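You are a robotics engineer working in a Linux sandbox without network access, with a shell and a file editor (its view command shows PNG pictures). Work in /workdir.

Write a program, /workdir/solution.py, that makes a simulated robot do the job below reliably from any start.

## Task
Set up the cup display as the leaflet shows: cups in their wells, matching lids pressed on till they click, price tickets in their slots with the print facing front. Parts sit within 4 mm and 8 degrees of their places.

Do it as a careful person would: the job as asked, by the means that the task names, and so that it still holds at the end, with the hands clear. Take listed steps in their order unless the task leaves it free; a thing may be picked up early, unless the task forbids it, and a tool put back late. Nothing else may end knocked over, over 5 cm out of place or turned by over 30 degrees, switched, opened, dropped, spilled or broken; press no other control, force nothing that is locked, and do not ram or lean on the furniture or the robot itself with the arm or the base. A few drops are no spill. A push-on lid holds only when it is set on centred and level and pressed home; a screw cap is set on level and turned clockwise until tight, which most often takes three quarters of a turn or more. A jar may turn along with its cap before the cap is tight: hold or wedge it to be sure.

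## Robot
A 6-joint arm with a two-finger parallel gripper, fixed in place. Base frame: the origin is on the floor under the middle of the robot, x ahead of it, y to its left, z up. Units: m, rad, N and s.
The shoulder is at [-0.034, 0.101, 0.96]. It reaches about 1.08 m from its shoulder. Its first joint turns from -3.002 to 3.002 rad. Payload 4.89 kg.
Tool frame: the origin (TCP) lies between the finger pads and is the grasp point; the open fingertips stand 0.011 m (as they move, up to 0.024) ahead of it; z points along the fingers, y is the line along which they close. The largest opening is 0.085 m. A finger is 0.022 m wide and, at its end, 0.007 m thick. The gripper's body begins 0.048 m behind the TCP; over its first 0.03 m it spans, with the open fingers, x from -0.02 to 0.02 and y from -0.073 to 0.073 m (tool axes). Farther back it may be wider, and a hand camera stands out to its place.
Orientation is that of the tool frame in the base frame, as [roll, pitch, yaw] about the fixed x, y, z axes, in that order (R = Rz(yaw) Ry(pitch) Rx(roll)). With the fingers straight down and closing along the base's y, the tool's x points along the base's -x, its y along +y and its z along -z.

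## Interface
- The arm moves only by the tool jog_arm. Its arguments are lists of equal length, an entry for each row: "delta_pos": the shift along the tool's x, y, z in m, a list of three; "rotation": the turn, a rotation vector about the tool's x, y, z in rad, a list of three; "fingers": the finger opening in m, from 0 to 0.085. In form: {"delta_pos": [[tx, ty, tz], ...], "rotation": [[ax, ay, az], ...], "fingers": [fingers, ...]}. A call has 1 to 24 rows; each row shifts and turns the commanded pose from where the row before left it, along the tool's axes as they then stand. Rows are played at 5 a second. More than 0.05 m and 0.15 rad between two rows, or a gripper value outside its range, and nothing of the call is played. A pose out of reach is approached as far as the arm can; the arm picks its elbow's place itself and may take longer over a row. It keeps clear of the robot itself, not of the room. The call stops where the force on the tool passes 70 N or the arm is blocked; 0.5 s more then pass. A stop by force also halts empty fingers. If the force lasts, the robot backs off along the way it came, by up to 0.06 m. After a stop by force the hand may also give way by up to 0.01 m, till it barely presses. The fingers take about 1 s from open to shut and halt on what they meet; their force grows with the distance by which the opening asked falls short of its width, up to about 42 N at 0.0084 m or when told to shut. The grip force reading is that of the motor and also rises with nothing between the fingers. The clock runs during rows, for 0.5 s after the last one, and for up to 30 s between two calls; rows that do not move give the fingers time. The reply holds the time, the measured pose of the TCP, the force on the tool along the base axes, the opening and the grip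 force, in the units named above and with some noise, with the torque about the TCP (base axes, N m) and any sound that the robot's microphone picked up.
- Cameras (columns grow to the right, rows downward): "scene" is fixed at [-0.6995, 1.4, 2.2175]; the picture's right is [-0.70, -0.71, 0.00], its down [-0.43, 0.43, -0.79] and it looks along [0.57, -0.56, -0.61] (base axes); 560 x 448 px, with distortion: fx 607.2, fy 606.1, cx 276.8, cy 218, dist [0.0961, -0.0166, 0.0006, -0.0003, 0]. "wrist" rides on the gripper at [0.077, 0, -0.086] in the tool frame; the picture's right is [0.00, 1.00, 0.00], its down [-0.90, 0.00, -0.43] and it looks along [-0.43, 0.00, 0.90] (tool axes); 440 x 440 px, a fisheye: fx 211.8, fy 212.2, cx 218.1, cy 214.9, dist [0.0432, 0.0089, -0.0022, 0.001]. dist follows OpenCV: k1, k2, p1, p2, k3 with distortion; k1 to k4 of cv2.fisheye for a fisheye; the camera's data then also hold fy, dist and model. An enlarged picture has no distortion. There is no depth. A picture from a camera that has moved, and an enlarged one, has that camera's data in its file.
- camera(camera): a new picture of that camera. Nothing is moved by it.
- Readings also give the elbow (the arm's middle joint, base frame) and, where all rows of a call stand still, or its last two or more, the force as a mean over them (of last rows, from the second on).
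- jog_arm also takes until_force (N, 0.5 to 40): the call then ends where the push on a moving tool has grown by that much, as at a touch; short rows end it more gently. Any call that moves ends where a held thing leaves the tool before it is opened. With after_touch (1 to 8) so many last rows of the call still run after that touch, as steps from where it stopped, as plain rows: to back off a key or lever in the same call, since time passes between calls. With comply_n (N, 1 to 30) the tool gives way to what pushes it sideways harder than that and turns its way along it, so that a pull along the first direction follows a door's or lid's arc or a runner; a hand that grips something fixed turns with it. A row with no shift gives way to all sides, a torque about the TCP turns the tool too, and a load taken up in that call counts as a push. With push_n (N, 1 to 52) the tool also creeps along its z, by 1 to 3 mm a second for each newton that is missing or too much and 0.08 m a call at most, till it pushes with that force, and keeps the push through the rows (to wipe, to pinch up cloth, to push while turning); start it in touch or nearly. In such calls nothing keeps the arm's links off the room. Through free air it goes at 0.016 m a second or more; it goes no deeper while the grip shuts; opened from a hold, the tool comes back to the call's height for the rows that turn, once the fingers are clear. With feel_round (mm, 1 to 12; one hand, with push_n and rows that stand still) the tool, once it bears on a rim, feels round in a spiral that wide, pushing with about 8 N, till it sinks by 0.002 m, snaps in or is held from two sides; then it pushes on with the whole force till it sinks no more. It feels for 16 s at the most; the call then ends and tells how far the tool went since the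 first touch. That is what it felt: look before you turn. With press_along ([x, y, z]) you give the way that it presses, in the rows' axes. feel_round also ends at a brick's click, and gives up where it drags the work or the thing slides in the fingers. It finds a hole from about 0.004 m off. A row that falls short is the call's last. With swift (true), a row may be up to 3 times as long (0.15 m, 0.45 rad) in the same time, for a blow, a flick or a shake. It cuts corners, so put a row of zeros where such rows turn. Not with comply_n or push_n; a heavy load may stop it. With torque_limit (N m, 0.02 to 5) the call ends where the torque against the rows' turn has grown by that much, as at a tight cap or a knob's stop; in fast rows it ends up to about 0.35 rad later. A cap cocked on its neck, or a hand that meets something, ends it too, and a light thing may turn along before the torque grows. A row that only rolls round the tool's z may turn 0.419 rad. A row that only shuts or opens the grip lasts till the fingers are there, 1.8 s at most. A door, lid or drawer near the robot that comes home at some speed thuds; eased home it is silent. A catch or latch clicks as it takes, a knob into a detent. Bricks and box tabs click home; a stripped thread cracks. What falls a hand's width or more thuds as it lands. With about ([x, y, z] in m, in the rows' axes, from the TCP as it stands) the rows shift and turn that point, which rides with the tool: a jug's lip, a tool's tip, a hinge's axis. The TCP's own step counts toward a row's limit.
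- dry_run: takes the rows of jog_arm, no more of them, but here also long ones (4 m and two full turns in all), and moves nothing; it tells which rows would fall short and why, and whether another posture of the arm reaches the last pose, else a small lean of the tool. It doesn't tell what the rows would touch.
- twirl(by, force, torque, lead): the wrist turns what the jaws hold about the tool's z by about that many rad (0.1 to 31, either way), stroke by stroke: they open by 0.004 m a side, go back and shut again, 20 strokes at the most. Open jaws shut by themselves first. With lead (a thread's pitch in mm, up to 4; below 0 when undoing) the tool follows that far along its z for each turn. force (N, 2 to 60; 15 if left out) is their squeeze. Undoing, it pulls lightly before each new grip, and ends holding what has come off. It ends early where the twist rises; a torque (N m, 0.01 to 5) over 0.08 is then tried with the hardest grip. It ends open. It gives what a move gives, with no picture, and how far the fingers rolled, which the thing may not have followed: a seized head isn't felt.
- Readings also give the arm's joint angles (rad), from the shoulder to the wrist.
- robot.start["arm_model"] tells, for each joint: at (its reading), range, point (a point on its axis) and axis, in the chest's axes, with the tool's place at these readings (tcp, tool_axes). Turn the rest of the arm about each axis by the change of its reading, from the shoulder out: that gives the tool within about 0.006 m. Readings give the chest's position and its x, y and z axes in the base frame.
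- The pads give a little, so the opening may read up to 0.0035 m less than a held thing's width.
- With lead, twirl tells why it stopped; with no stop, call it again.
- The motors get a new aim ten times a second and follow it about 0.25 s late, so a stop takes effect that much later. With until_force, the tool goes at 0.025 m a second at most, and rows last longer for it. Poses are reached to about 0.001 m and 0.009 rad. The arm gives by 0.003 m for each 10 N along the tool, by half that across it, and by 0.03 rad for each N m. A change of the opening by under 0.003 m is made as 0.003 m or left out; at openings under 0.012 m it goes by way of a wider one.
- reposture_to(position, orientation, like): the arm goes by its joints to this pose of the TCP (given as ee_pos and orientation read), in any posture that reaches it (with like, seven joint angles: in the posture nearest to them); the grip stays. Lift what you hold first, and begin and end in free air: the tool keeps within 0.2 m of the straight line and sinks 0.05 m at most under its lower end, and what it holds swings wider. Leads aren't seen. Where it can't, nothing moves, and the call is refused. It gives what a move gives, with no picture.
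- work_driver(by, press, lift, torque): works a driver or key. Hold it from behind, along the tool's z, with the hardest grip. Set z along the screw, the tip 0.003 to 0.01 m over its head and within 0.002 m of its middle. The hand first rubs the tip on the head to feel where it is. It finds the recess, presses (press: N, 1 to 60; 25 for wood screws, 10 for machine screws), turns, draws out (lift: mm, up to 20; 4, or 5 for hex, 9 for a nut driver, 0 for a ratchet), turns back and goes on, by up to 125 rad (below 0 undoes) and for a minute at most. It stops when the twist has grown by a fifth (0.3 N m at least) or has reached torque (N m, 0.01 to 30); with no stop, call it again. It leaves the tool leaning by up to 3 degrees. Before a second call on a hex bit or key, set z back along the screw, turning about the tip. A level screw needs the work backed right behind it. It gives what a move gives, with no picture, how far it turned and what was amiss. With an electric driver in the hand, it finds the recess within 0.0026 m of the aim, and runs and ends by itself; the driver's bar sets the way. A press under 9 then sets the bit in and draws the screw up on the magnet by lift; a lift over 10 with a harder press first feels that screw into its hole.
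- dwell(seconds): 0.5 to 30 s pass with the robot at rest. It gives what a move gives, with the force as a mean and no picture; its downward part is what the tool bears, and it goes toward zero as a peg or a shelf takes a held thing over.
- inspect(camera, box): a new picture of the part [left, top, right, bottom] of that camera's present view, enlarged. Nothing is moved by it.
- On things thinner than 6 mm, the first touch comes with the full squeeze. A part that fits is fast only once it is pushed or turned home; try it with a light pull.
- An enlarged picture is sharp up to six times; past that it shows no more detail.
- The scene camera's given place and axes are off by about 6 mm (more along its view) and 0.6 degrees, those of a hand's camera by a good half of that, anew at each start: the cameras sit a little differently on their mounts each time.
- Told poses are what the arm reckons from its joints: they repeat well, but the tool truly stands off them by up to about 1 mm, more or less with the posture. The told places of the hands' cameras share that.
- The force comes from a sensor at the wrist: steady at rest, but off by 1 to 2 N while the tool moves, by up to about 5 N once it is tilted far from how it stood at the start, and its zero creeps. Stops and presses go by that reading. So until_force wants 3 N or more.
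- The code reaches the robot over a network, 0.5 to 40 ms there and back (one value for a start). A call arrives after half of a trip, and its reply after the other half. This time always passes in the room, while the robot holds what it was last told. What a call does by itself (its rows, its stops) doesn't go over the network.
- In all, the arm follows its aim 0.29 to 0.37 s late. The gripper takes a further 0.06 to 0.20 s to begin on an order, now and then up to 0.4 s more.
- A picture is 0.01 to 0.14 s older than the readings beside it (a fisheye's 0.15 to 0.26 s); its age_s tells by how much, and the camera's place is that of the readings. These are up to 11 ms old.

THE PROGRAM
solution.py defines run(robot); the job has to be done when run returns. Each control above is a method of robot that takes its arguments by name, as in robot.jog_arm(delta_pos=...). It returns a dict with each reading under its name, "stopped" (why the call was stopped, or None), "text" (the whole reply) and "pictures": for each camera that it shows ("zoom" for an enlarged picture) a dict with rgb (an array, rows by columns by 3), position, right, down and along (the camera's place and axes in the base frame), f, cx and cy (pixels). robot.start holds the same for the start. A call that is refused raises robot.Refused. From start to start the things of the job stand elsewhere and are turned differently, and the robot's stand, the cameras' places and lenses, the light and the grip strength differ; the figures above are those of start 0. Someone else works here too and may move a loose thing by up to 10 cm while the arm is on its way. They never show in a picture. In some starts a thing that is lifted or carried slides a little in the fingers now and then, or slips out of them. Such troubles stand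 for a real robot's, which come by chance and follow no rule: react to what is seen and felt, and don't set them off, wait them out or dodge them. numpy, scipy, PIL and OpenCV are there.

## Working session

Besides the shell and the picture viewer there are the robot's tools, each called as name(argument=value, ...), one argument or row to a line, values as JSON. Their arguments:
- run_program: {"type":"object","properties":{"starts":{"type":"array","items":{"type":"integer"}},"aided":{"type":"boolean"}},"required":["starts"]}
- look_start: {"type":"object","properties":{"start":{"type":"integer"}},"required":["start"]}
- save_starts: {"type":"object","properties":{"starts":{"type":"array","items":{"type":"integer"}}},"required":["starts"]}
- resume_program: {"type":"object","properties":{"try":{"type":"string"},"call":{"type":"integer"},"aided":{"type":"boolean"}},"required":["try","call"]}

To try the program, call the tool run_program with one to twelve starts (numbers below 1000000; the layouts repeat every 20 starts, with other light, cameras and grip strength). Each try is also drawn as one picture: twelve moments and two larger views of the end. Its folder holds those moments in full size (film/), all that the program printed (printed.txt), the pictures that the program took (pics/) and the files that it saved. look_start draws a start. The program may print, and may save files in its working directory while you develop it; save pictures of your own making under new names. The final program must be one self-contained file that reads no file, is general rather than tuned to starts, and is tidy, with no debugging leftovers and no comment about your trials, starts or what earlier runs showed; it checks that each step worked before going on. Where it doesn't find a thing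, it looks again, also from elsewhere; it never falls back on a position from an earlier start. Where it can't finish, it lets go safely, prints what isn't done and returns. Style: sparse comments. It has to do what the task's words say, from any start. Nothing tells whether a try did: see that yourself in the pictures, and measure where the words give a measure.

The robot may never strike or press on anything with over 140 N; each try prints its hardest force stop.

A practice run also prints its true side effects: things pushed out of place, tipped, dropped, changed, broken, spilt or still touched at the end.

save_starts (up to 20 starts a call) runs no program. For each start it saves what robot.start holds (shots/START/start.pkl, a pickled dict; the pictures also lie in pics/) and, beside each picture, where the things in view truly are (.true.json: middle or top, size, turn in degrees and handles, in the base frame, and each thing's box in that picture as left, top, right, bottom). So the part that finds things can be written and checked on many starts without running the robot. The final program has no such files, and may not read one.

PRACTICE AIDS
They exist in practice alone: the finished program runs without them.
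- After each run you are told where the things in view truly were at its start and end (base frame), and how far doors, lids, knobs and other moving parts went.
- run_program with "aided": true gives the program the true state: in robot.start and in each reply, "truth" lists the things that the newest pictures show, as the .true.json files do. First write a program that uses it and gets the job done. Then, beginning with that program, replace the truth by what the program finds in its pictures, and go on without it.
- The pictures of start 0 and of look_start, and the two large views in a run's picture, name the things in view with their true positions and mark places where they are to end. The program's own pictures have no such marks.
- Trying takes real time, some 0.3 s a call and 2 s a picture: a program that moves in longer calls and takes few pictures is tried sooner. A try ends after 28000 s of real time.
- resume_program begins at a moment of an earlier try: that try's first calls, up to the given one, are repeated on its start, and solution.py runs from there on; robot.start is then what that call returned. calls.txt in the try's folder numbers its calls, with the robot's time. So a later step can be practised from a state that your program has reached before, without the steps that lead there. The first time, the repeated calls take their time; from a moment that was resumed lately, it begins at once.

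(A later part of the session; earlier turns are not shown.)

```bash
                                      "ticket": (SLOT_DEPTH, 4, (0.0005, 0.0008), 0.003)}[part.kind]
        self.travel(self.hand_for(goal.shifted(UP * (depth + 0.014))))
        for offset in SEARCH:
            view = self.weigh_grip()
            if not self.check_stand(view):
                raise Trouble("the stand has moved")
            aim = goal.shifted(self.stand.R @ np.r_[np.multiply(offset, scale), 0])
            if self.sink(aim, depth + 0.003, force) < slack:
                break
            self.arm.move(self.hand_for(goal.shifted(UP * (depth + 0.008))), step=0.01, rest=2)
        else:
            raise Trouble("it does not go in")
        self.arm.sounds.clear()
        if part.kind == "lid":
            before = self.arm.aim
            self.arm.feel(-UP * 0.006, 14, step=0.001)
            self.arm.move(before.shifted(-UP * 0.001), rest=1, free=False)
        self.let_go()

    def seated(self, part, view):
        """Whether the picture shows the part in its place."""
        goal = self.place_of(part)
        part.floor = self.board + {"cup": UPPER_TIER, "lid": 0, "ticket": LOWER_TIER}[part.kind]
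        part.pose = goal
        spread = (0.001, 0.001, 0.001, 0.01, 0.05, 0.02) if part.kind == "ticket" else (0.002, 0.002, 0.001, 0.02, 0.02, 0.002)
        fit = fit_outline(part, goal, [view], spread, goal.R, hidden=[self.cover(view, part)], reaches=(10, 7, 4, 2.5, 2))
        error = goal.twist_to(fit.pose)
        good = (fit.support > 0.45 and self.coloured(part, fit.pose, view) and np.linalg.norm(error[:3]) < 0.003
                and np.linalg.norm(error[3:]) < np.radians(6))
        if good:
            part.pose = fit.pose
        return good

    def install(self, part):
        self.pick(part)
        self.insert(part)
        part.placed = self.seated(part, self.zoom(self.place_of(part).p, 0.045))
        if part.kind == "lid" and not any(word in sound for sound in self.arm.sounds for word in ("snap", "click")):
            print(part.name, "no snap")
        if not part.placed:
            raise Trouble("it does not sit in its place")

    def work(self):
        self.survey()
        for group in (self.cups, self.lids, self.tickets):
            for part in reversed(group):
                for _ in range(2):
                    try:
                        self.install(part)
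                        break
                    except Trouble as trouble:
                        print(f"{part.name}: {trouble}")
                        if self.held:
                            self.let_go()
                        self.tile(*self.stand.inverse(part.pose.p)[:2] if part.pose else (0, 0))
        self.travel(Pose(self.stand([-0.15, 0, 0.25]), hand_axes(0)), WIDE_OPEN)


def run(robot):
    job = Job(robot)
    job.work()
    missing = [part.name for part in job.parts if not part.placed]
    print("Not done: " + ", ".join(missing) if missing else "The display is set up.")
EOF
cat > src/z_debug.py <<'EOF'


import pickle as _pk, time as _tm, os as _os
np.set_printoptions(precision=2, suppress=True, linewidth=200)
_REC = []
class _Rec:
    def __init__(s, r): s._r = r; s.start = r.start; s.Refused = r.Refused; _REC.append(('start', {}, dict(r.start)))
    def __getattr__(s, n):
        f = getattr(s._r, n)
        def g(**kw):
            rep = f(**kw); _REC.append((n, kw, dict(rep)))
            if rep.get('stopped') and 'as much as was asked' not in rep['stopped'] or rep.get('heard'):
                print('   !', len(_REC) - 1, rep.get('t'), rep.get('ee_pos'), rep.get('stopped'), rep.get('heard'))
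            return rep
        return g
def _wrap(cls, name, fmt):
    f = getattr(cls, name)
    def g(self, *a, **k):
        pre = (self.in_hand, self.stand)
        r = f(self, *a, **k)
        try: print('  [%d %.0fs] %s' % (len(_REC) - 1, self.arm.reply['t'], name), fmt(self, r, pre, *a))
        except Exception as e: print('  logerr', name, e)
        return r
    setattr(cls, name, g)
_FITS = []
_fo = fit_outline
def fit_outline(*a, **k):
    f = _fo(*a, **k); _FITS.append(f); return f
def _tw(a, b): t = a.twist_to(b); return '%s %s' % (t[:3] * 1e3, np.degrees(t[3:]).round(1))
def _ps(p): return None if p is None else '%s %s' % (p.p * 1e3, np.degrees(turn_vector(p.R)).round(1))
_wrap(Job, 'survey', lambda s, r, pre: '%s mount %s hue %.1f\n' % (_ps(s.stand), s.mount * 1e3, s.wood_hue) + ' '.join('%s:%s' % (p.name[0] + p.kind[0], None if p.pose is None else (p.pose.p[:2] * 1e3).round().astype(int)) for p in s.parts) + ' clutter %s' % [((b.pose.p[:2] * 1e3).round().tolist(), round(b.radius * 1e3)) for b in s.clutter])
_wrap(Job, 'confirm', lambda s, r, pre, p, v: '%s %s sup %.2f %s' % (p.name, r, _FITS[-1].support, _ps(_FITS[-1].pose)))
_wrap(Job, 'search', lambda s, r, pre, p: '%s %s' % (p.name, _ps(p.pose)))
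_wrap(Job, 'pick', lambda s, r, pre, p: '%s w %.4f f %.0f yaw %.0f in_hand %s' % (p.name, s.arm.opening, s.arm.reply['finger_force'], np.degrees(heading_of(s.arm.pose.R)[0]), _ps(s.in_hand)))
_wrap(Job, 'weigh_grip', lambda s, r, pre: 'w %.4f sup %s change %s' % (s.arm.opening, [round(float(f.support), 2) for f in _FITS[-2:]], _tw(pre[0], s.in_hand)))
_wrap(Job, 'sink', lambda s, r, pre, g, *a: 'short %.1f off %s F %s' % (r * 1e3, ((s.arm.pose @ s.in_hand).p - g.p)[:2] * 1e3, s.arm.reply['contact_force']))
_wrap(Job, 'seated', lambda s, r, pre, p, v: '%s %s sup %.2f %s' % (p.name, r, _FITS[-1].support, _tw(s.place_of(p), _FITS[-1].pose)))
_run = run
def run(robot):
    t = _tm.process_time()
    try: _run(_Rec(robot))
    finally:
        print('cpu %.1f s' % (_tm.process_time() - t))
        if not _os.environ.get('REPLAY'): _pk.dump(_REC, open('rec.pkl', 'wb'))
EOF
cat > build.sh <<'EOF'
#!/bin/bash
cd /workdir
if [ "$1" = final ]; then cat src/[a-y]_*.py > solution.py; else cat src/[a-z]_*.py > solution.py; fi
python3 -c "import solution"
EOF
chmod +x build.sh; ./build.sh; cat > t4.py <<'EOF'
from solution import *
import pickle,time
for s in range(20):
    d=pickle.load(open(f'shots/{s}/start.pkl','rb'))
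    class R: start=d
    j=Job(R); t=time.time(); st=spot_stand(j.view_of(d['pictures']['wrist']),0.732)
    print(s,None if st is None else (st.p*1e3,round(np.degrees(st.yaw),2)),'%.1f'%(time.time()-t),j.arm.stretch.round(4),j.arm.tool_length.round(4),j.arm.wrist_link.round(4),j.arm.sidestep.round(4))
print([j.arm.reaches(Pose(np.array([.84,.49,.86]),hand_axes(0.5,l))) for l in (0,.05,.1,.2)])
EOF
python3 t4.py
```

```text
0 None 0.1 0.817 0.242 0.1 0.134
1 (array([721.93, 132.13, 731.58]), np.float64(0.41)) 0.2 0.8171 0.2421 0.1001 0.134
2 (array([780.72, 195.5 , 717.98]), np.float64(1.5)) 0.1 0.8169 0.2421 0.1 0.134
3 (array([777.38, -11.91, 730.36]), np.float64(1.07)) 0.2 0.817 0.242 0.1 0.134
4 (array([669.35,  81.82, 729.84]), np.float64(-0.24)) 0.1 0.817 0.2421 0.1 0.1339
5 (array([631.29, 126.8 , 723.99]), np.float64(-0.44)) 0.1 0.817 0.2421 0.1001 0.134
6 None 0.1 0.8171 0.2421 0.1 0.1339
7 None 0.1 0.8171 0.2421 0.1 0.134
8 None 0.1 0.817 0.242 0.1 0.1339
9 None 0.2 0.817 0.2421 0.0999 0.134
10 (array([623.72, -20.85, 731.77]), np.float64(-0.16)) 0.2 0.8171 0.242 0.1 0.1339
11 None 0.1 0.817 0.242 0.1 0.134
12 (array([615.64,  31.62, 737.85]), np.float64(0.09)) 0.2 0.817 0.242 0.1 0.134
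13 (array([818.82, 129.26, 732.6 ]), np.float64(-0.66)) 0.2 0.8169 0.242 0.1 0.134
14 None 0.1 0.817 0.242 0.1 0.134
15 None 0.1 0.8171 0.2421 0.0999 0.134
16 None 0.3 0.817 0.242 0.1001 0.134
17 None 0.2 0.817 0.2421 0.0999 0.134
18 (array([616.88,  78.29, 737.46]), np.float64(-0.29)) 0.2 0.8169 0.2421 0.1 0.1341
19 None 0.1 0.8171 0.242 0.1 0.134
[np.False_, np.False_, np.True_, np.True_]
```

```bash
cd /workdir; ls; cat build.sh; cat src/a_head.py
```

```text
an1.py
an2.py
an3.py
an4.py
build.sh
lib0.py
lib1.py
mont.py
pics
runs
shots
solution.py
src
start0
t1.py
t2.py
t3.py
t4.py
tmp
#!/bin/bash
cd /workdir
if [ "$1" = final ]; then cat src/[a-y]_*.py > solution.py; else cat src/[a-z]_*.py > solution.py; fi
python3 -c "import solution"
"""Sets up the cup display: cups into their wells, lids onto the cups, price tickets into their slots."""
from dataclasses import dataclass, replace

import cv2
import numpy as np
from scipy.ndimage import gaussian_filter1d
from scipy.optimize import least_squares
from scipy.spatial.transform import Rotation

# The leaflet's order, from left to right as seen from the front.
COLOURS = ("yellow", "red", "green", "orange", "blue", "purple")
HUES = (48, 2, 122, 22, 219, 269)
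LEAST_SATURATION = (0.60, 0.45, 0.28, 0.50, 0.30, 0.26)

CUP_HEIGHT = (0.0345, 0.0390, 0.0442, 0.0505, 0.0550, 0.0600)
CUP_RADIUS = (0.0185, 0.0200, 0.0220, 0.0240, 0.0255, 0.0270)
FOOT_SHARE, RIM_TUBE, RIM_WIDTH = 0.75, 0.001, 0.0012
LID_OVERHANG, LID_HEIGHT, LID_ABOVE_RIM = 0.0028, 0.009, 0.004
TICKET = np.array([0.002, 0.044, 0.036])
RACK_TOP, RACK_FLOOR = 0.012, 0.002

# Stand frame: origin on the board under the middle of the wells, x to the back, y to the left.
WELL_RADIUS = (0.0163, 0.0175, 0.0190, 0.0204, 0.0215, 0.0225)
PITCH, HALF_LENGTH = 0.06782, 0.2144
FRONT, SLOT_X, STEP_X, BACK = -0.0859, -0.0700, -0.0359, 0.0359
LOWER_TIER, UPPER_TIER = 0.015, 0.034
WELL_DEPTH, SLOT_DEPTH, SLOT_HALF_LENGTH = 0.012, 0.010, 0.0229
USUAL_BOARD_HEIGHT = 0.732

UP = np.array([0.0, 0.0, 1.0])
FINGERS_DOWN = np.diag([-1.0, 1.0, -1.0])
WIDE_OPEN = 0.085


class Trouble(Exception):
    """A step did not work."""


def turn(vector):
    return Rotation.from_rotvec(vector).as_matrix()


def turn_vector(matrix):
    return Rotation.from_matrix(matrix).as_rotvec()


def unit(v):
    return v / (np.linalg.norm(v, axis=-1, keepdims=True) + 1e-12)


def wrap(angle):
    return (angle + np.pi) % (2 * np.pi) - np.pi


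def ring(radius, z, count=48):
    a = np.linspace(0, 2 * np.pi, count, endpoint=False)
    return np.stack([radius * np.cos(a), radius * np.sin(a), np.full(count, z)], 1)


def corners(xs, ys, zs):
    return np.array([[x, y, z] for x in xs for y in ys for z in zs])


def hand_axes(yaw, lean=0.0):
    """Fingers down, turned by yaw, and leaning so that they point away from the camera's side."""
    return turn(UP * yaw) @ turn([0, -lean, 0]) @ FINGERS_DOWN


@dataclass(frozen=True)
class Pose:
    p: np.ndarray
    R: np.ndarray

    def __call__(self, points):
        return np.asarray(points) @ self.R.T + self.p

    def __matmul__(self, other):
        return Pose(self(other.p), self.R @ other.R)

    @property
    def inverse(self):
        return Pose(-self.R.T @ self.p, self.R.T)

    @property
    def yaw(self):
        return np.arctan2(self.R[1, 0], self.R[0, 0])

    @property
    def tilt(self):
        return np.arccos(np.clip(self.R[2, 2], -1, 1))

    def shifted(self, shift):
        return Pose(self.p + shift, self.R)

    def nudged(self, twist):
        return Pose(self.p + twist[:3], turn(twist[3:]) @ self.R)

    def twist_to(self, other):
        return np.r_[other.p - self.p, turn_vector(other.R @ self.R.T)]


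def upright(p, yaw=0.0):
    return Pose(np.array(p, float), turn(UP * yaw))


def tip_reach(opening):
    """How far the fingertips stand ahead of the TCP."""
    return np.sqrt(0.0575 ** 2 - (opening / 2 - 0.0057) ** 2) - 0.0335


def hand_pieces(opening):
    """The hand as convex pieces in the tool frame."""
    tip, y = tip_reach(opening), opening / 2
    swing = 0.8 * (1 - np.clip(opening / WIDE_OPEN, 0, 1)) - 0.12
    knuckle_y, knuckle_z = 0.0376 + 0.0317 * np.cos(swing), -0.0835 + 0.0317 * np.sin(swing)
    profiles = [
        (0.0110, [(y, tip), (y + 0.007, tip), (y + 0.013, tip - 0.005), (y + 0.013, tip - 0.038), (y, tip - 0.038)]),
        (0.0135, [(y + 0.003, tip - 0.038), (y + 0.013, tip - 0.036), (y + 0.031, tip - 0.047),
                  (knuckle_y, knuckle_z), (knuckle_y - 0.014, knuckle_z - 0.006), (y + 0.003, tip - 0.05)]),
        (0.0195, [(y + 0.002, tip - 0.042), (y + 0.012, tip - 0.040), (0.019, -0.078), (0.007, -0.078)])]
    pieces = [np.array([[x, side * py, pz] for x in (-half, half) for py, pz in profile])
              for half, profile in profiles for side in (-1, 1)]
    return pieces + [np.vstack([corners((-0.014, 0.014), (-0.03, 0.03), (-0.048,)), ring(0.038, -0.08, 12)])]


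def hand_cloud(opening):
    """Points all over the hand and its camera, in the tool frame."""
    pieces = hand_pieces(opening) + [corners((0.058, 0.102), (-0.02, 0.02), (-0.074, -0.1))]
    return np.vstack([(piece[:, None] + piece[None]).reshape(-1, 3) / 2 if len(piece) <= 12 else piece
                      for piece in pieces])


class Part:
    """A cup, lid or ticket. Its frame is at its middle with z up; a ticket's print faces -x."""

    def __init__(self, kind, index):
        self.kind, self.index = kind, index
        self.name = f"{COLOURS[index]} {kind}"
        self.pose = None
        self.floor = -np.inf
        self.placed = False
        if kind == "cup":
            self.radius, self.height = CUP_RADIUS[index], CUP_HEIGHT[index]
            tube = [(self.radius - RIM_TUBE * (1 - np.cos(a)), self.height / 2 - RIM_TUBE * (1 - np.sin(a)))
                    for a in np.radians([-45, 0, 45, 90])]
            self.points = np.vstack([ring(FOOT_SHARE * self.radius, -self.height / 2)] + [ring(r, z) for r, z in tube])
        elif kind == "lid":
            self.radius, self.height = CUP_RADIUS[index] + LID_OVERHANG, LID_HEIGHT
            self.points = np.vstack([ring(self.radius, -LID_HEIGHT / 2), ring(self.radius, LID_HEIGHT / 2 - 0.001),
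                                     ring(self.radius - 0.0005, LID_HEIGHT / 2)])
        else:
            self.radius, self.height = TICKET[1] / 2, TICKET[2]
            self.points = corners(*[(-s / 2, s / 2) for s in TICKET])
        self.width = TICKET[0] if kind == "ticket" else 2 * self.radius
```

```bash
cd /workdir; cat src/b_vision.py
```

```text
class View:
    """A picture with its camera. The mount is the correction of the camera's told pose."""

    def __init__(self, picture, mount=np.zeros(6), hand=None, opening=WIDE_OPEN, wood_hue=37.0):
        self.picture, self.hand, self.opening, self.wood_hue = picture, hand, opening, wood_hue
        self.rgb = np.asarray(picture["rgb"])[..., :3].astype(np.float32)
        self.size = np.array(self.rgb.shape[1::-1])
        self.focal = np.array([picture["f"], picture.get("fy", picture["f"])])
        self.centre = np.array([picture["cx"], picture["cy"]]) - 0.5
        axes = Rotation.from_matrix(np.stack([picture[k] for k in ("right", "down", "along")], 1)).as_matrix()
        self.told = Pose(np.array(picture["position"], float), axes)
        self.remount(mount)
        self._labels = self._hand_mask = None

    def remount(self, mount):
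        self.camera = self.told @ Pose(mount[:3], turn(mount[3:]))

    def project(self, points):
        return self.project_local((np.asarray(points) - self.camera.p) @ self.camera.R)

    def project_local(self, q):
        k = self.picture.get("dist")
        if self.picture.get("model") == "fisheye":
            angle = np.arctan2(np.linalg.norm(q[..., :2], axis=-1), q[..., 2])[..., None]
            xy = unit(q[..., :2]) * angle * (1 + sum(c * angle ** (2 * i + 2) for i, c in enumerate(k)))
        else:
            xy = q[..., :2] / np.maximum(q[..., 2:], 1e-3)
            if k is not None:
                r2 = (xy ** 2).sum(-1, keepdims=True)
                xy = xy * (1 + k[0] * r2 + k[1] * r2 ** 2)
        return xy * self.focal + self.centre

    def ray(self, pixels):
        xy = (np.asarray(pixels) - self.centre) / self.focal
        return np.concatenate([xy, np.ones(xy.shape[:-1] + (1,))], -1) @ self.camera.R.T

    def on_level(self, pixels, z):
        ray = self.ray(pixels)
        return self.camera.p + ray * (z - self.camera.p[2]) / np.minimum(ray[..., 2:], -1e-3)

    def scale(self, point):
        """Pixels per metre at this point."""
        return self.focal[0] / max((point - self.camera.p) @ self.camera.R[:, 2], 0.02)

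    def inside(self, pixels, border=2):
        return ((pixels >= border) & (pixels <= self.size - 1 - border)).all(-1)

    def sample(self, image, pixels):
        if not len(pixels):
            return np.zeros(pixels.shape[:-1] + image.shape[2:], image.dtype)
        grid = np.clip(pixels, -1e4, 1e4).astype(np.float32)
        grid = grid[:, None] if grid.ndim == 2 else grid
        values = cv2.remap(image, grid, None, cv2.INTER_LINEAR, borderMode=cv2.BORDER_REPLICATE)
        return values.reshape(pixels.shape[:-1] + image.shape[2:])

    def silhouette(self, *solids, grow=0):
        mask = np.zeros(self.rgb.shape[:2], np.uint8)
        for points in solids:
            pixels = np.clip(self.project(points), -2e4, 2e4)
            cv2.fillConvexPoly(mask, cv2.convexHull(np.round(pixels * 8).astype(np.int32)), 1, shift=3)
        return cv2.dilate(mask, np.ones((2 * grow + 1,) * 2, np.uint8)) if grow else mask

    @property
    def hand_mask(self):
        if self._hand_mask is None:
            pieces = [] if self.hand is None else [self.hand(piece) for piece in hand_pieces(self.opening)]
            self._hand_mask = self.silhouette(*pieces, grow=int(self.focal[0] * 0.005) + 1)
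        return self._hand_mask

    @property
    def labels(self):
        """For each pixel the index of its colour, or -1 for wood, white, grey and black."""
        if self._labels is None:
            hue, saturation, value = cv2.split(cv2.cvtColor(cv2.GaussianBlur(self.rgb, (0, 0), 0.8) / 255,
                                                            cv2.COLOR_RGB2HSV))
            saturation = saturation * value / (value + 0.01)

            def distance(shade, low, high):
                angle = np.radians(hue - shade)
                along = saturation * np.cos(angle)
                return np.hypot(saturation * np.sin(angle), along - np.clip(along, low, high))

            cast = (self.wood_hue - 37) * np.array([1, 0, 0, 0.5, 0, 0])
            distances = [distance(self.wood_hue, -0.05, 0.56)]
            distances += [distance(h + c, low, 1) for h, c, low in zip(HUES, cast, LEAST_SATURATION)]
            self._labels = np.where(value > 0.07, np.argmin(distances, 0) - 1, -1)
        return self._labels

    def blobs(self, index, least_area):
        """The patches of one colour, with their holes filled."""
        mask = cv2.morphologyEx((self.labels == index).astype(np.uint8), cv2.MORPH_CLOSE, np.ones((3, 3), np.uint8))
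        contours = cv2.findContours(mask, cv2.RETR_EXTERNAL, cv2.CHAIN_APPROX_NONE)[0]
        filled = (cv2.drawContours(np.zeros_like(mask), [c], 0, 1, -1) for c in contours if len(c) > 12)
        return [blob for blob in filled if blob.sum() >= least_area]

    def region(self, index):
        return sum(self.blobs(index, 12), np.zeros(self.rgb.shape[:2], np.uint8))

    def edges(self, pixels, normals, reach, channel=None):
        """Offset along each normal, and strength, of the best edge: any change of colour, or a rise in one channel."""
        steps = np.arange(-reach - 2, reach + 2.01, 0.5)
        line = pixels[:, None] + steps[:, None] * normals[:, None]
        across = normals[:, None, ::-1] * [1, -1]
        profile = sum(self.sample(self.rgb, line + k * across) for k in (-1.5, 0, 1.5)) / 3
        slope = 2 * gaussian_filter1d(profile, 1.6, axis=1, order=1)[:, 3:-3]
        if channel is None:
            slope = np.linalg.norm(slope - 0.6 * slope.mean(2, keepdims=True), axis=2)
        else:
            slope = slope[..., channel]
        middle = slope[:, 1:-1]
        peaks = np.where((middle >= slope[:, :-2]) & (middle > slope[:, 2:]), middle, 0)
        steps, rows = steps[4:-4], np.arange(len(pixels))
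        best = (peaks / (1 + (steps / reach) ** 2)).argmax(1)
        a, b, c = (slope[rows, best + i] for i in range(3))
        return steps[best] + 0.25 * np.clip((a - c) / np.minimum(a - 2 * b + c, -1e-6), -1, 1), peaks[rows, best]


def outline(view, part, pose, hidden=None, count=160):
    """Visible points of a part's outline, in its own frame, with their pixels and outward normals."""
    points = pose(part.points)
    sunk = points[:, 2] < part.floor
    points[sunk, 2] = part.floor
    pixels = view.project(points)
    order = cv2.convexHull(pixels.astype(np.float32), returnPoints=False)[:, 0]
    start, end = order, np.roll(order, -1)
    sides = pixels[end] - pixels[start]
    lengths = np.linalg.norm(sides, axis=1) + 1e-9
    travelled = (np.arange(count) + 0.5) / count * lengths.sum()
    side = np.minimum(np.searchsorted(np.cumsum(lengths), travelled), len(order) - 1)
    share = 1 - (np.cumsum(lengths)[side] - travelled) / lengths[side]
    world = points[start[side]] + share[:, None] * (points[end[side]] - points[start[side]])
    normals = unit(sides[side][:, ::-1] * [1, -1])
    at = view.project(world)
    normals *= np.sign(((at - pixels.mean(0)) * normals).sum(1, keepdims=True))
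    seen = view.inside(at, 4) & ~(sunk[start[side]] & sunk[end[side]])
    seen &= view.sample(view.hand_mask if hidden is None else hidden, at) == 0
    return pose.inverse(world[seen]), at[seen], normals[seen]


def box_edges(view, part, pose, hidden=None):
    """Like outline, for all of a ticket's edges that face the camera."""
    half, eye = TICKET / 2, pose.inverse(view.camera.p)
    points, directions = [], []
    for axis in range(3):
        u, v = (axis + 1) % 3, (axis + 2) % 3
        for a, b in ((-1, -1), (-1, 1), (1, -1), (1, 1)):
            if a * eye[u] > half[u] + 0.004 * (u == 0) or b * eye[v] > half[v] + 0.004 * (v == 0):
                line = np.zeros((12, 3))
                line[:, u], line[:, v] = a * half[u], b * half[v]
                line[:, axis] = np.linspace(-1, 1, 12) * half[axis] * (0.9 if axis else 0.4)
                points.append(line)
                directions.append(np.tile(np.eye(3)[axis], (12, 1)))
    local, directions = np.vstack(points), np.vstack(directions)
    world = pose(local)
    at = view.project(world)
    normals = unit(view.project(pose(local + 1e-4 * directions)) - at)[:, ::-1] * [1, -1]
    seen = view.inside(at, 4) & (world[:, 2] > part.floor)
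    seen &= view.sample(view.hand_mask if hidden is None else hidden, at) == 0
    return local[seen], at[seen], normals[seen]


def mouth(view, part, pose, hidden=None):
    """The near inner edge of a cup's rim, bright against the dark inside; normals point out of the opening."""
    local = ring(part.radius - RIM_WIDTH, part.height / 2 - 0.3 * RIM_TUBE)
    eye = unit(pose.inverse(view.camera.p))
    local = local[(unit(local[:, :2]) @ unit(eye[:2]) > 0.45) & (eye[2] > 0.5)]
    at = view.project(pose(local))
    along = unit(view.project(pose(local + 1e-3 * np.cross(UP, local))) - at)
    normals = along[:, ::-1] * [1, -1]
    normals *= np.sign(((at - view.project(pose(UP * part.height / 2))) * normals).sum(1, keepdims=True))
    seen = view.inside(at, 4) & (view.sample(view.hand_mask if hidden is None else hidden, at) == 0)
    return local[seen], at[seen], normals[seen]


@dataclass
class Fit:
    pose: Pose
    support: float
    shown: float


def fit_outline(part, pose, views, spread, axes=np.eye(3), prior=None, hidden=None, reaches=(6, 4, 2.5, 2, 2)):
    """Lays a part's outline on the edges in the views. Spread: how far it may shift and turn about the axes."""
    prior = prior or pose
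    hidden = hidden or [None] * len(views)
    basis = np.kron(np.eye(2), axes.T) / np.array(spread)[:, None]
    support = shown = 0.0
    for reach in reaches:
        rows, offsets, total = [], [], 0
        for view, mask in zip(views, hidden):
            features = [((box_edges if part.kind == "ticket" else outline)(view, part, pose, mask), None)]
            if part.kind == "cup":
                features.append((mouth(view, part, pose, mask), int(np.argmax(colour_of(part)))))
            for (local, at, normals), channel in features:
                if not len(at):
                    continue
                offset, strength = view.edges(at, normals, reach, channel)
                world = pose(local)
                gradient = np.stack([((view.project(world + 1e-5 * e) - at) * normals).sum(1) for e in np.eye(3)], 1) / 1e-5
                found = strength > 1.8
                rows.append(np.hstack([gradient, np.cross(world - pose.p, gradient)])[found])
                offsets.append(offset[found])
                total += len(at)
        if total < 20 or sum(map(len, offsets)) < 8:
            return Fit(pose, 0.0, 0.0)
        rows, offsets, twist = np.vstack(rows), np.concatenate(offsets), np.zeros(6)
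        for width in np.geomspace(reach, reach / 4, 6):
            weights = 0.5 / (1 + ((offsets - rows @ twist) / width) ** 2) ** 2
            twist = np.linalg.solve((rows.T * weights) @ rows + basis.T @ basis,
                                    (rows.T * weights) @ offsets + basis.T @ basis @ pose.twist_to(prior))
        pose = pose.nudged(twist)
        support, shown = (abs(offsets - rows @ twist) < 1).sum() / total, total / 160 / len(views)
    return Fit(pose, support, shown)


def colour_of(part):
    return cv2.cvtColor(np.float32([[[HUES[part.index], 1, 1]]]), cv2.COLOR_HSV2RGB)[0, 0]


DIRECTIONS = ring(1, 0, 32)[:, :2]


def extent(pixels):
    """How far a set of pixels reaches in each direction."""
    return (pixels @ DIRECTIONS.T).max(-2)


def blob_extent(blob):
    return extent(cv2.convexHull(cv2.findNonZero(blob))[:, 0].astype(float)) + 0.3


def misfit(view, part, poses, reach):
    """For each pose, how badly the part's silhouette matches a blob's extent, in mm."""
    points = np.stack([pose(part.points[::1 if part.kind == "ticket" else 2]) for pose in poses])
    points[..., 2] = np.maximum(points[..., 2], part.floor)
    excess = (reach - extent(view.project(points))) / view.scale(poses[0].p) * 1000
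    return np.log1p(abs(excess) * np.where(excess > 0, 1.0, 0.5)).mean(1)


def centred_on(view, part, pose, reach):
    """The pose shifted at its height until its silhouette lies on a blob's extent."""
    for width in (1.0, 0.01, 0.003, 0.002):
        points = pose(part.points)
        points[:, 2] = np.maximum(points[:, 2], part.floor)
        excess = reach - extent(view.project(points))
        weights = 1 / (1 + (np.minimum(excess, 0) / (width * view.scale(pose.p))) ** 2)
        shift = np.linalg.lstsq(DIRECTIONS * weights[:, None], excess * weights, rcond=None)[0]
        pose = Pose(view.on_level(view.project(pose.p) + shift, pose.p[2]), pose.R)
    return pose


def row_y(index):
    return (2.5 - index) * PITCH


def stand_edges(eye, wells):
    """Points on the stand's clear edges for a camera at eye, with normals toward their whiter side (stand frame)."""
    groups = [(ring(WELL_RADIUS[i], UPPER_TIER, 36) + [0, row_y(i), 0], ring(1, 0, 36)) for i in wells]
    along = np.linspace(-0.97, 0.97, 70) * HALF_LENGTH
    if eye[0] > FRONT + 0.002:
        groups.append((corners([FRONT], along, [LOWER_TIER]), [1, 0, 0]))
    if eye[0] < BACK - 0.002:
        groups.append((corners([BACK], along, [UPPER_TIER]), [-1, 0, 0]))
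    for side in (-1, 1):
        if side * eye[1] < HALF_LENGTH - 0.002:
            groups.append((corners(np.linspace(-0.03, 0.03, 12), [side * HALF_LENGTH], [UPPER_TIER]), [0, -side, 0]))
            groups.append((corners(np.linspace(-0.08, -0.05, 8), [side * HALF_LENGTH], [LOWER_TIER]), [0, -side, 0]))
        ends = [row_y(i) + side * SLOT_HALF_LENGTH for i in range(6)]
        groups.append((corners([SLOT_X - 0.0004, SLOT_X + 0.0004], ends, [LOWER_TIER]), [0, side, 0]))
    return (np.vstack([points for points, _ in groups]),
            np.vstack([np.broadcast_to(normals, points.shape) for points, normals in groups]))


def match_stand(view, stand, reach, wells, hidden=None):
    """The stand's edge points in view, where the picture has their edges, the normals, and which were found."""
    local, outward = stand_edges(stand.inverse(view.camera.p), wells)
    at = view.project(stand(local))
    normals = unit(view.project(stand(local + 1e-4 * np.cross(UP, outward))) - at)[:, ::-1] * [1, -1]
    normals *= np.sign(((view.project(stand(local + 1e-4 * outward)) - at) * normals).sum(1, keepdims=True))
    seen = view.inside(at, 6) & (view.sample(view.hand_mask if hidden is None else hidden, at) == 0)
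    if not seen.any():
        return local[seen], at[seen], normals[seen], np.zeros(0, bool)
    offset, strength = view.edges(at[seen], normals[seen], reach, channel=2)
    return local[seen], at[seen] + offset[:, None] * normals[seen], normals[seen], strength > 2


def fit_stand(views, stand, mount, reaches, calibrate=False, wells=range(6), hidden=None):
    """The stand's pose, the camera's mount and the share of the stand's edges that the views bear out."""
    spread = np.r_[0.05, 0.05, 0.02, 0.001, 0.001, 0.2, [0.003] * 3, [0.006] * 3]
    hidden = hidden or [None] * len(views)
    x = np.zeros(12 if calibrate else 6)

    def errors(x):
        for view in views if calibrate else ():
            view.remount(mount + x[6:])
        pose = stand.nudged(x[:6])
        return np.concatenate([((view.project(pose(local[found])) - at[found]) * normals[found]).sum(1)
                               for view, (local, at, normals, found) in zip(views, matches)])

    for reach in reaches:
        matches = [match_stand(view, stand.nudged(x[:6]), reach, wells, mask) for view, mask in zip(views, hidden)]
        x = least_squares(lambda x: np.r_[errors(x), 0.3 * x / spread[:len(x)]], x, loss="cauchy", f_scale=reach / 4,
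                          x_scale=spread[:len(x)], max_nfev=15).x
    support = (abs(errors(x)) < 0.8).sum() / max(sum(len(match[0]) for match in matches), 60)
    return stand.nudged(x[:6]), mount + x[6:] if calibrate else mount, support


def spot_stand(view, board, wells=range(6)):
    """Finds the stand as a white oblong in a wide picture; gives its pose, or None."""
    cell = 0.002
    grid = np.stack(np.meshgrid(np.arange(0.1, 1.25, cell), np.arange(-0.85, 0.85, cell), [board + 0.026],
                                indexing="ij"), -1)[:, :, 0]
    pixels = view.project(grid)
    _, saturation, value = cv2.split(cv2.cvtColor(view.sample(view.rgb, pixels) / 255, cv2.COLOR_RGB2HSV))
    best, best_support = None, 0.4
    for limit in (0.17, 0.10, 0.24):
        white = ((saturation < limit) & (value > 0.35) & view.inside(pixels)).astype(np.uint8)
        white = cv2.morphologyEx(white, cv2.MORPH_OPEN, np.ones((3, 3), np.uint8))
        for contour in cv2.findContours(white, cv2.RETR_LIST, cv2.CHAIN_APPROX_SIMPLE)[0]:
            box = grid[0, 0, :2] + cv2.boxPoints(cv2.minAreaRect(contour))[:, ::-1] * cell
            short, long = sorted((box[1] - box[0], box[2] - box[1]), key=np.linalg.norm)
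            if not (0.36 < np.linalg.norm(long) < 0.52 and 0.09 < np.linalg.norm(short) < 0.18):
                continue
            for back in (unit(short), -unit(short)):
                guess = upright([*(box.mean(0) - back * (FRONT + BACK) / 2), board], np.arctan2(back[1], back[0]))
                pose, _, support = fit_stand([view], guess, np.zeros(6), (6, 4, 2, 2), wells=wells)
                if support > best_support:
                    best, best_support = pose, support
        if best_support > 0.7:
            break
    return best
```

```bash
cd /workdir; cat src/c_arm.py src/z_debug.py
```

```text
def heading_of(R):
    """Splits the hand's axes into a yaw and what is left of the turn from pointing straight down."""
    x, y, z, w = Rotation.from_matrix(R @ FINGERS_DOWN).as_quat()
    yaw = wrap(2 * np.arctan2(z, w))
    return yaw, turn_vector(turn(-UP * yaw) @ R @ FINGERS_DOWN)


def between(a, b, share):
    """A pose on the way from a to b; the wrist never turns through its rear."""
    (yaw_a, lean_a), (yaw_b, lean_b) = heading_of(a.R), heading_of(b.R)
    axes = turn(UP * (yaw_a + share * (yaw_b - yaw_a))) @ turn(lean_a + share * (lean_b - lean_a)) @ FINGERS_DOWN
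    return Pose(a.p + share * (b.p - a.p), axes)


class Arm:
    """Moves to absolute poses. Rows count from the commanded pose, which is estimated from the readings."""

    UNSURE = np.diag([0.002] * 3 + [0.005] * 3) ** 2
    SCATTER = np.diag([0.0003] * 3 + [0.0012] * 3) ** 2

    def __init__(self, robot):
        self.robot, self.reply = robot, robot.start
        self.aim, self.doubt = self.pose, self.UNSURE.copy()
        self.fingers = WIDE_OPEN
        self.sounds = []
        model = robot.start["arm_model"]
        joints = np.array(model["point"]) + robot.start["chest position"]
        across, approach = np.array(model["axis"][1]), np.array(model["axis"][6])
        tcp = np.array(model["tcp"]) + robot.start["chest position"]

        def in_plane(v):
            return np.linalg.norm(v - (v @ across) * across)

        self.shoulder = joints[0]
        self.stretch = in_plane(joints[3] - joints[1]) + in_plane(joints[4] - joints[3])
        self.tool_length = (tcp - joints[5]) @ approach
        wrist = tcp - approach * self.tool_length
        self.wrist_link, self.sidestep = np.linalg.norm(wrist - joints[5]), (wrist - joints[0]) @ across

    @property
    def pose(self):
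        return Pose(np.array(self.reply["ee_pos"]), Rotation.from_euler("xyz", self.reply["orientation"]).as_matrix())

    @property
    def opening(self):
        return self.reply["opening"]

    def reaches(self, pose):
        wrist = pose.p - pose.R[:, 2] * self.tool_length - self.shoulder
        radius = np.linalg.norm(wrist[:2])
        if radius < 0.25:
            return False
        bearing = np.arctan2(wrist[1], wrist[0]) - np.arcsin(self.sidestep / radius)
        across = np.array([-np.sin(bearing), np.cos(bearing), 0])
        forearm_end = wrist - self.wrist_link * unit(np.cross(pose.R[:, 2], across)) - self.sidestep * across
        yaw = heading_of(pose.R)[0]
        return (np.linalg.norm(forearm_end) < self.stretch - 0.012 and abs(yaw - bearing) < 2.75 and abs(yaw) < 2.9
                and abs(pose.R[:, 2] @ across) < 0.92)

    def move(self, *goals, fingers=None, step=0.045, rest=0, free=True, **options):
        """Goes through the goals in straight lines. Gives the reason if the move was stopped."""
        self.fingers = self.fingers if fingers is None else float(np.clip(fingers, 0, WIDE_OPEN))
        path = [self.aim]
        for goal in goals:
            start = path[-1]
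            (yaw_a, lean_a), (yaw_b, lean_b) = heading_of(start.R), heading_of(goal.R)
            angle = abs(yaw_b - yaw_a) + np.linalg.norm(lean_b - lean_a)
            count = int(np.ceil(max(np.linalg.norm(goal.p - start.p) / step, angle / 0.14) - 1e-6))
            path += [between(start, goal, (i + 1) / count) for i in range(count)]
        path += [path[-1]] * max(rest, 2 - len(path))
        for first in range(0, len(path) - 1, 24):
            leg = path[first:first + 25]
            rows = [a.inverse @ b for a, b in zip(leg, leg[1:])]
            self.reply = self.robot.jog_arm(delta_pos=[row.p.tolist() for row in rows],
                                            rotation=[turn_vector(row.R).tolist() for row in rows],
                                            fingers=[self.fingers] * len(rows), **options)
            if self.reply.get("heard"):
                self.sounds.append(str(self.reply["heard"]))
            if self.reply["stopped"]:
                self._note_stop(leg, "until_force" in options)
                return self.reply["stopped"]
        self._note_arrival(path[-1], free)
        return None

    def _note_stop(self, leg, expected):
        way = leg[-1].p - leg[0].p
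        if expected and np.linalg.norm(way) > 1e-4:
            way = unit(way)
            on_line = leg[0].p + way * ((self.pose.p - leg[0].p) @ way)
            if np.linalg.norm(on_line - self.pose.p) < 0.002 and np.allclose(leg[0].R, leg[-1].R, atol=0.003):
                self.aim = Pose(on_line, leg[-1].R)
                self.doubt[:3, :3] += np.outer(way, way) * 0.002 ** 2
                return
        self.aim, self.doubt = self.pose, self.UNSURE.copy()

    def _note_arrival(self, goal, free):
        carry = np.eye(6)
        carry[:3, 3:] = np.cross(np.eye(3), goal.p - self.aim.p).T
        self.doubt = carry @ self.doubt @ carry.T + self.SCATTER * 0.01
        self.aim = goal
        if free:
            error = goal.twist_to(self.pose)
            if error @ np.linalg.solve(self.doubt + self.SCATTER, error) > 30:
                self.doubt += self.UNSURE
            gain = self.doubt @ np.linalg.inv(self.doubt + self.SCATTER)
            self.aim, self.doubt = goal.nudged(gain @ error), (np.eye(6) - gain) @ self.doubt

    def move_exactly(self, goal, tolerance=0.0005):
        """A short move in free air, corrected until the tool stands over the goal."""
        stop = self.move(goal, step=0.015, rest=1)
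        for _ in range(2):
            error = (goal.p - self.pose.p) * [1, 1, 0]
            if stop or np.linalg.norm(error) < tolerance:
                break
            stop = self.move(self.aim.shifted(0.8 * error), rest=1)
        return stop

    def feel(self, shift, force, step=0.002):
        """Moves until it meets this force; says whether it did."""
        return bool(self.move(self.aim.shifted(shift), step=step, until_force=force, free=False))

    def grip(self, opening, rows=3):
        self.move(fingers=opening, rest=rows, free=False)




import pickle as _pk, time as _tm, os as _os
np.set_printoptions(precision=2, suppress=True, linewidth=200)
_REC = []
class _Rec:
    def __init__(s, r): s._r = r; s.start = r.start; s.Refused = r.Refused; _REC.append(('start', {}, dict(r.start)))
    def __getattr__(s, n):
        f = getattr(s._r, n)
        def g(**kw):
            rep = f(**kw); _REC.append((n, kw, dict(rep)))
            if rep.get('stopped') and 'as much as was asked' not in rep['stopped'] or rep.get('heard'):
                print('   !', len(_REC) - 1, rep.get('t'), rep.get('ee_pos'), rep.get('stopped'), rep.get('heard'))
            return rep
        return g
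def _wrap(cls, name, fmt):
    f = getattr(cls, name)
    def g(self, *a, **k):
        pre = (self.in_hand, self.stand)
        r = f(self, *a, **k)
        try: print('  [%d %.0fs] %s' % (len(_REC) - 1, self.arm.reply['t'], name), fmt(self, r, pre, *a))
        except Exception as e: print('  logerr', name, e)
        return r
    setattr(cls, name, g)
_FITS = []
_fo = fit_outline
def fit_outline(*a, **k):
    f = _fo(*a, **k); _FITS.append(f); return f
def _tw(a, b): t = a.twist_to(b); return '%s %s' % (t[:3] * 1e3, np.degrees(t[3:]).round(1))
def _ps(p): return None if p is None else '%s %s' % (p.p * 1e3, np.degrees(turn_vector(p.R)).round(1))
_wrap(Job, 'survey', lambda s, r, pre: '%s mount %s hue %.1f\n' % (_ps(s.stand), s.mount * 1e3, s.wood_hue) + ' '.join('%s:%s' % (p.name[0] + p.kind[0], None if p.pose is None else (p.pose.p[:2] * 1e3).round().astype(int)) for p in s.parts) + ' clutter %s' % [((b.pose.p[:2] * 1e3).round().tolist(), round(b.radius * 1e3)) for b in s.clutter])
_wrap(Job, 'confirm', lambda s, r, pre, p, v: '%s %s sup %.2f %s' % (p.name, r, _FITS[-1].support, _ps(_FITS[-1].pose)))
_wrap(Job, 'search', lambda s, r, pre, p: '%s %s' % (p.name, _ps(p.pose)))
_wrap(Job, 'pick', lambda s, r, pre, p: '%s w %.4f f %.0f yaw %.0f in_hand %s' % (p.name, s.arm.opening, s.arm.reply['finger_force'], np.degrees(heading_of(s.arm.pose.R)[0]), _ps(s.in_hand)))
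_wrap(Job, 'weigh_grip', lambda s, r, pre: 'w %.4f sup %s change %s' % (s.arm.opening, [round(float(f.support), 2) for f in _FITS[-2:]], _tw(pre[0], s.in_hand)))
_wrap(Job, 'sink', lambda s, r, pre, g, *a: 'short %.1f off %s F %s' % (r * 1e3, ((s.arm.pose @ s.in_hand).p - g.p)[:2] * 1e3, s.arm.reply['contact_force']))
_wrap(Job, 'seated', lambda s, r, pre, p, v: '%s %s sup %.2f %s' % (p.name, r, _FITS[-1].support, _tw(s.place_of(p), _FITS[-1].pose)))
_run = run
def run(robot):
    t = _tm.process_time()
    try: _run(_Rec(robot))
    finally:
        print('cpu %.1f s' % (_tm.process_time() - t))
        if not _os.environ.get('REPLAY'): _pk.dump(_REC, open('rec.pkl', 'wb'))
```

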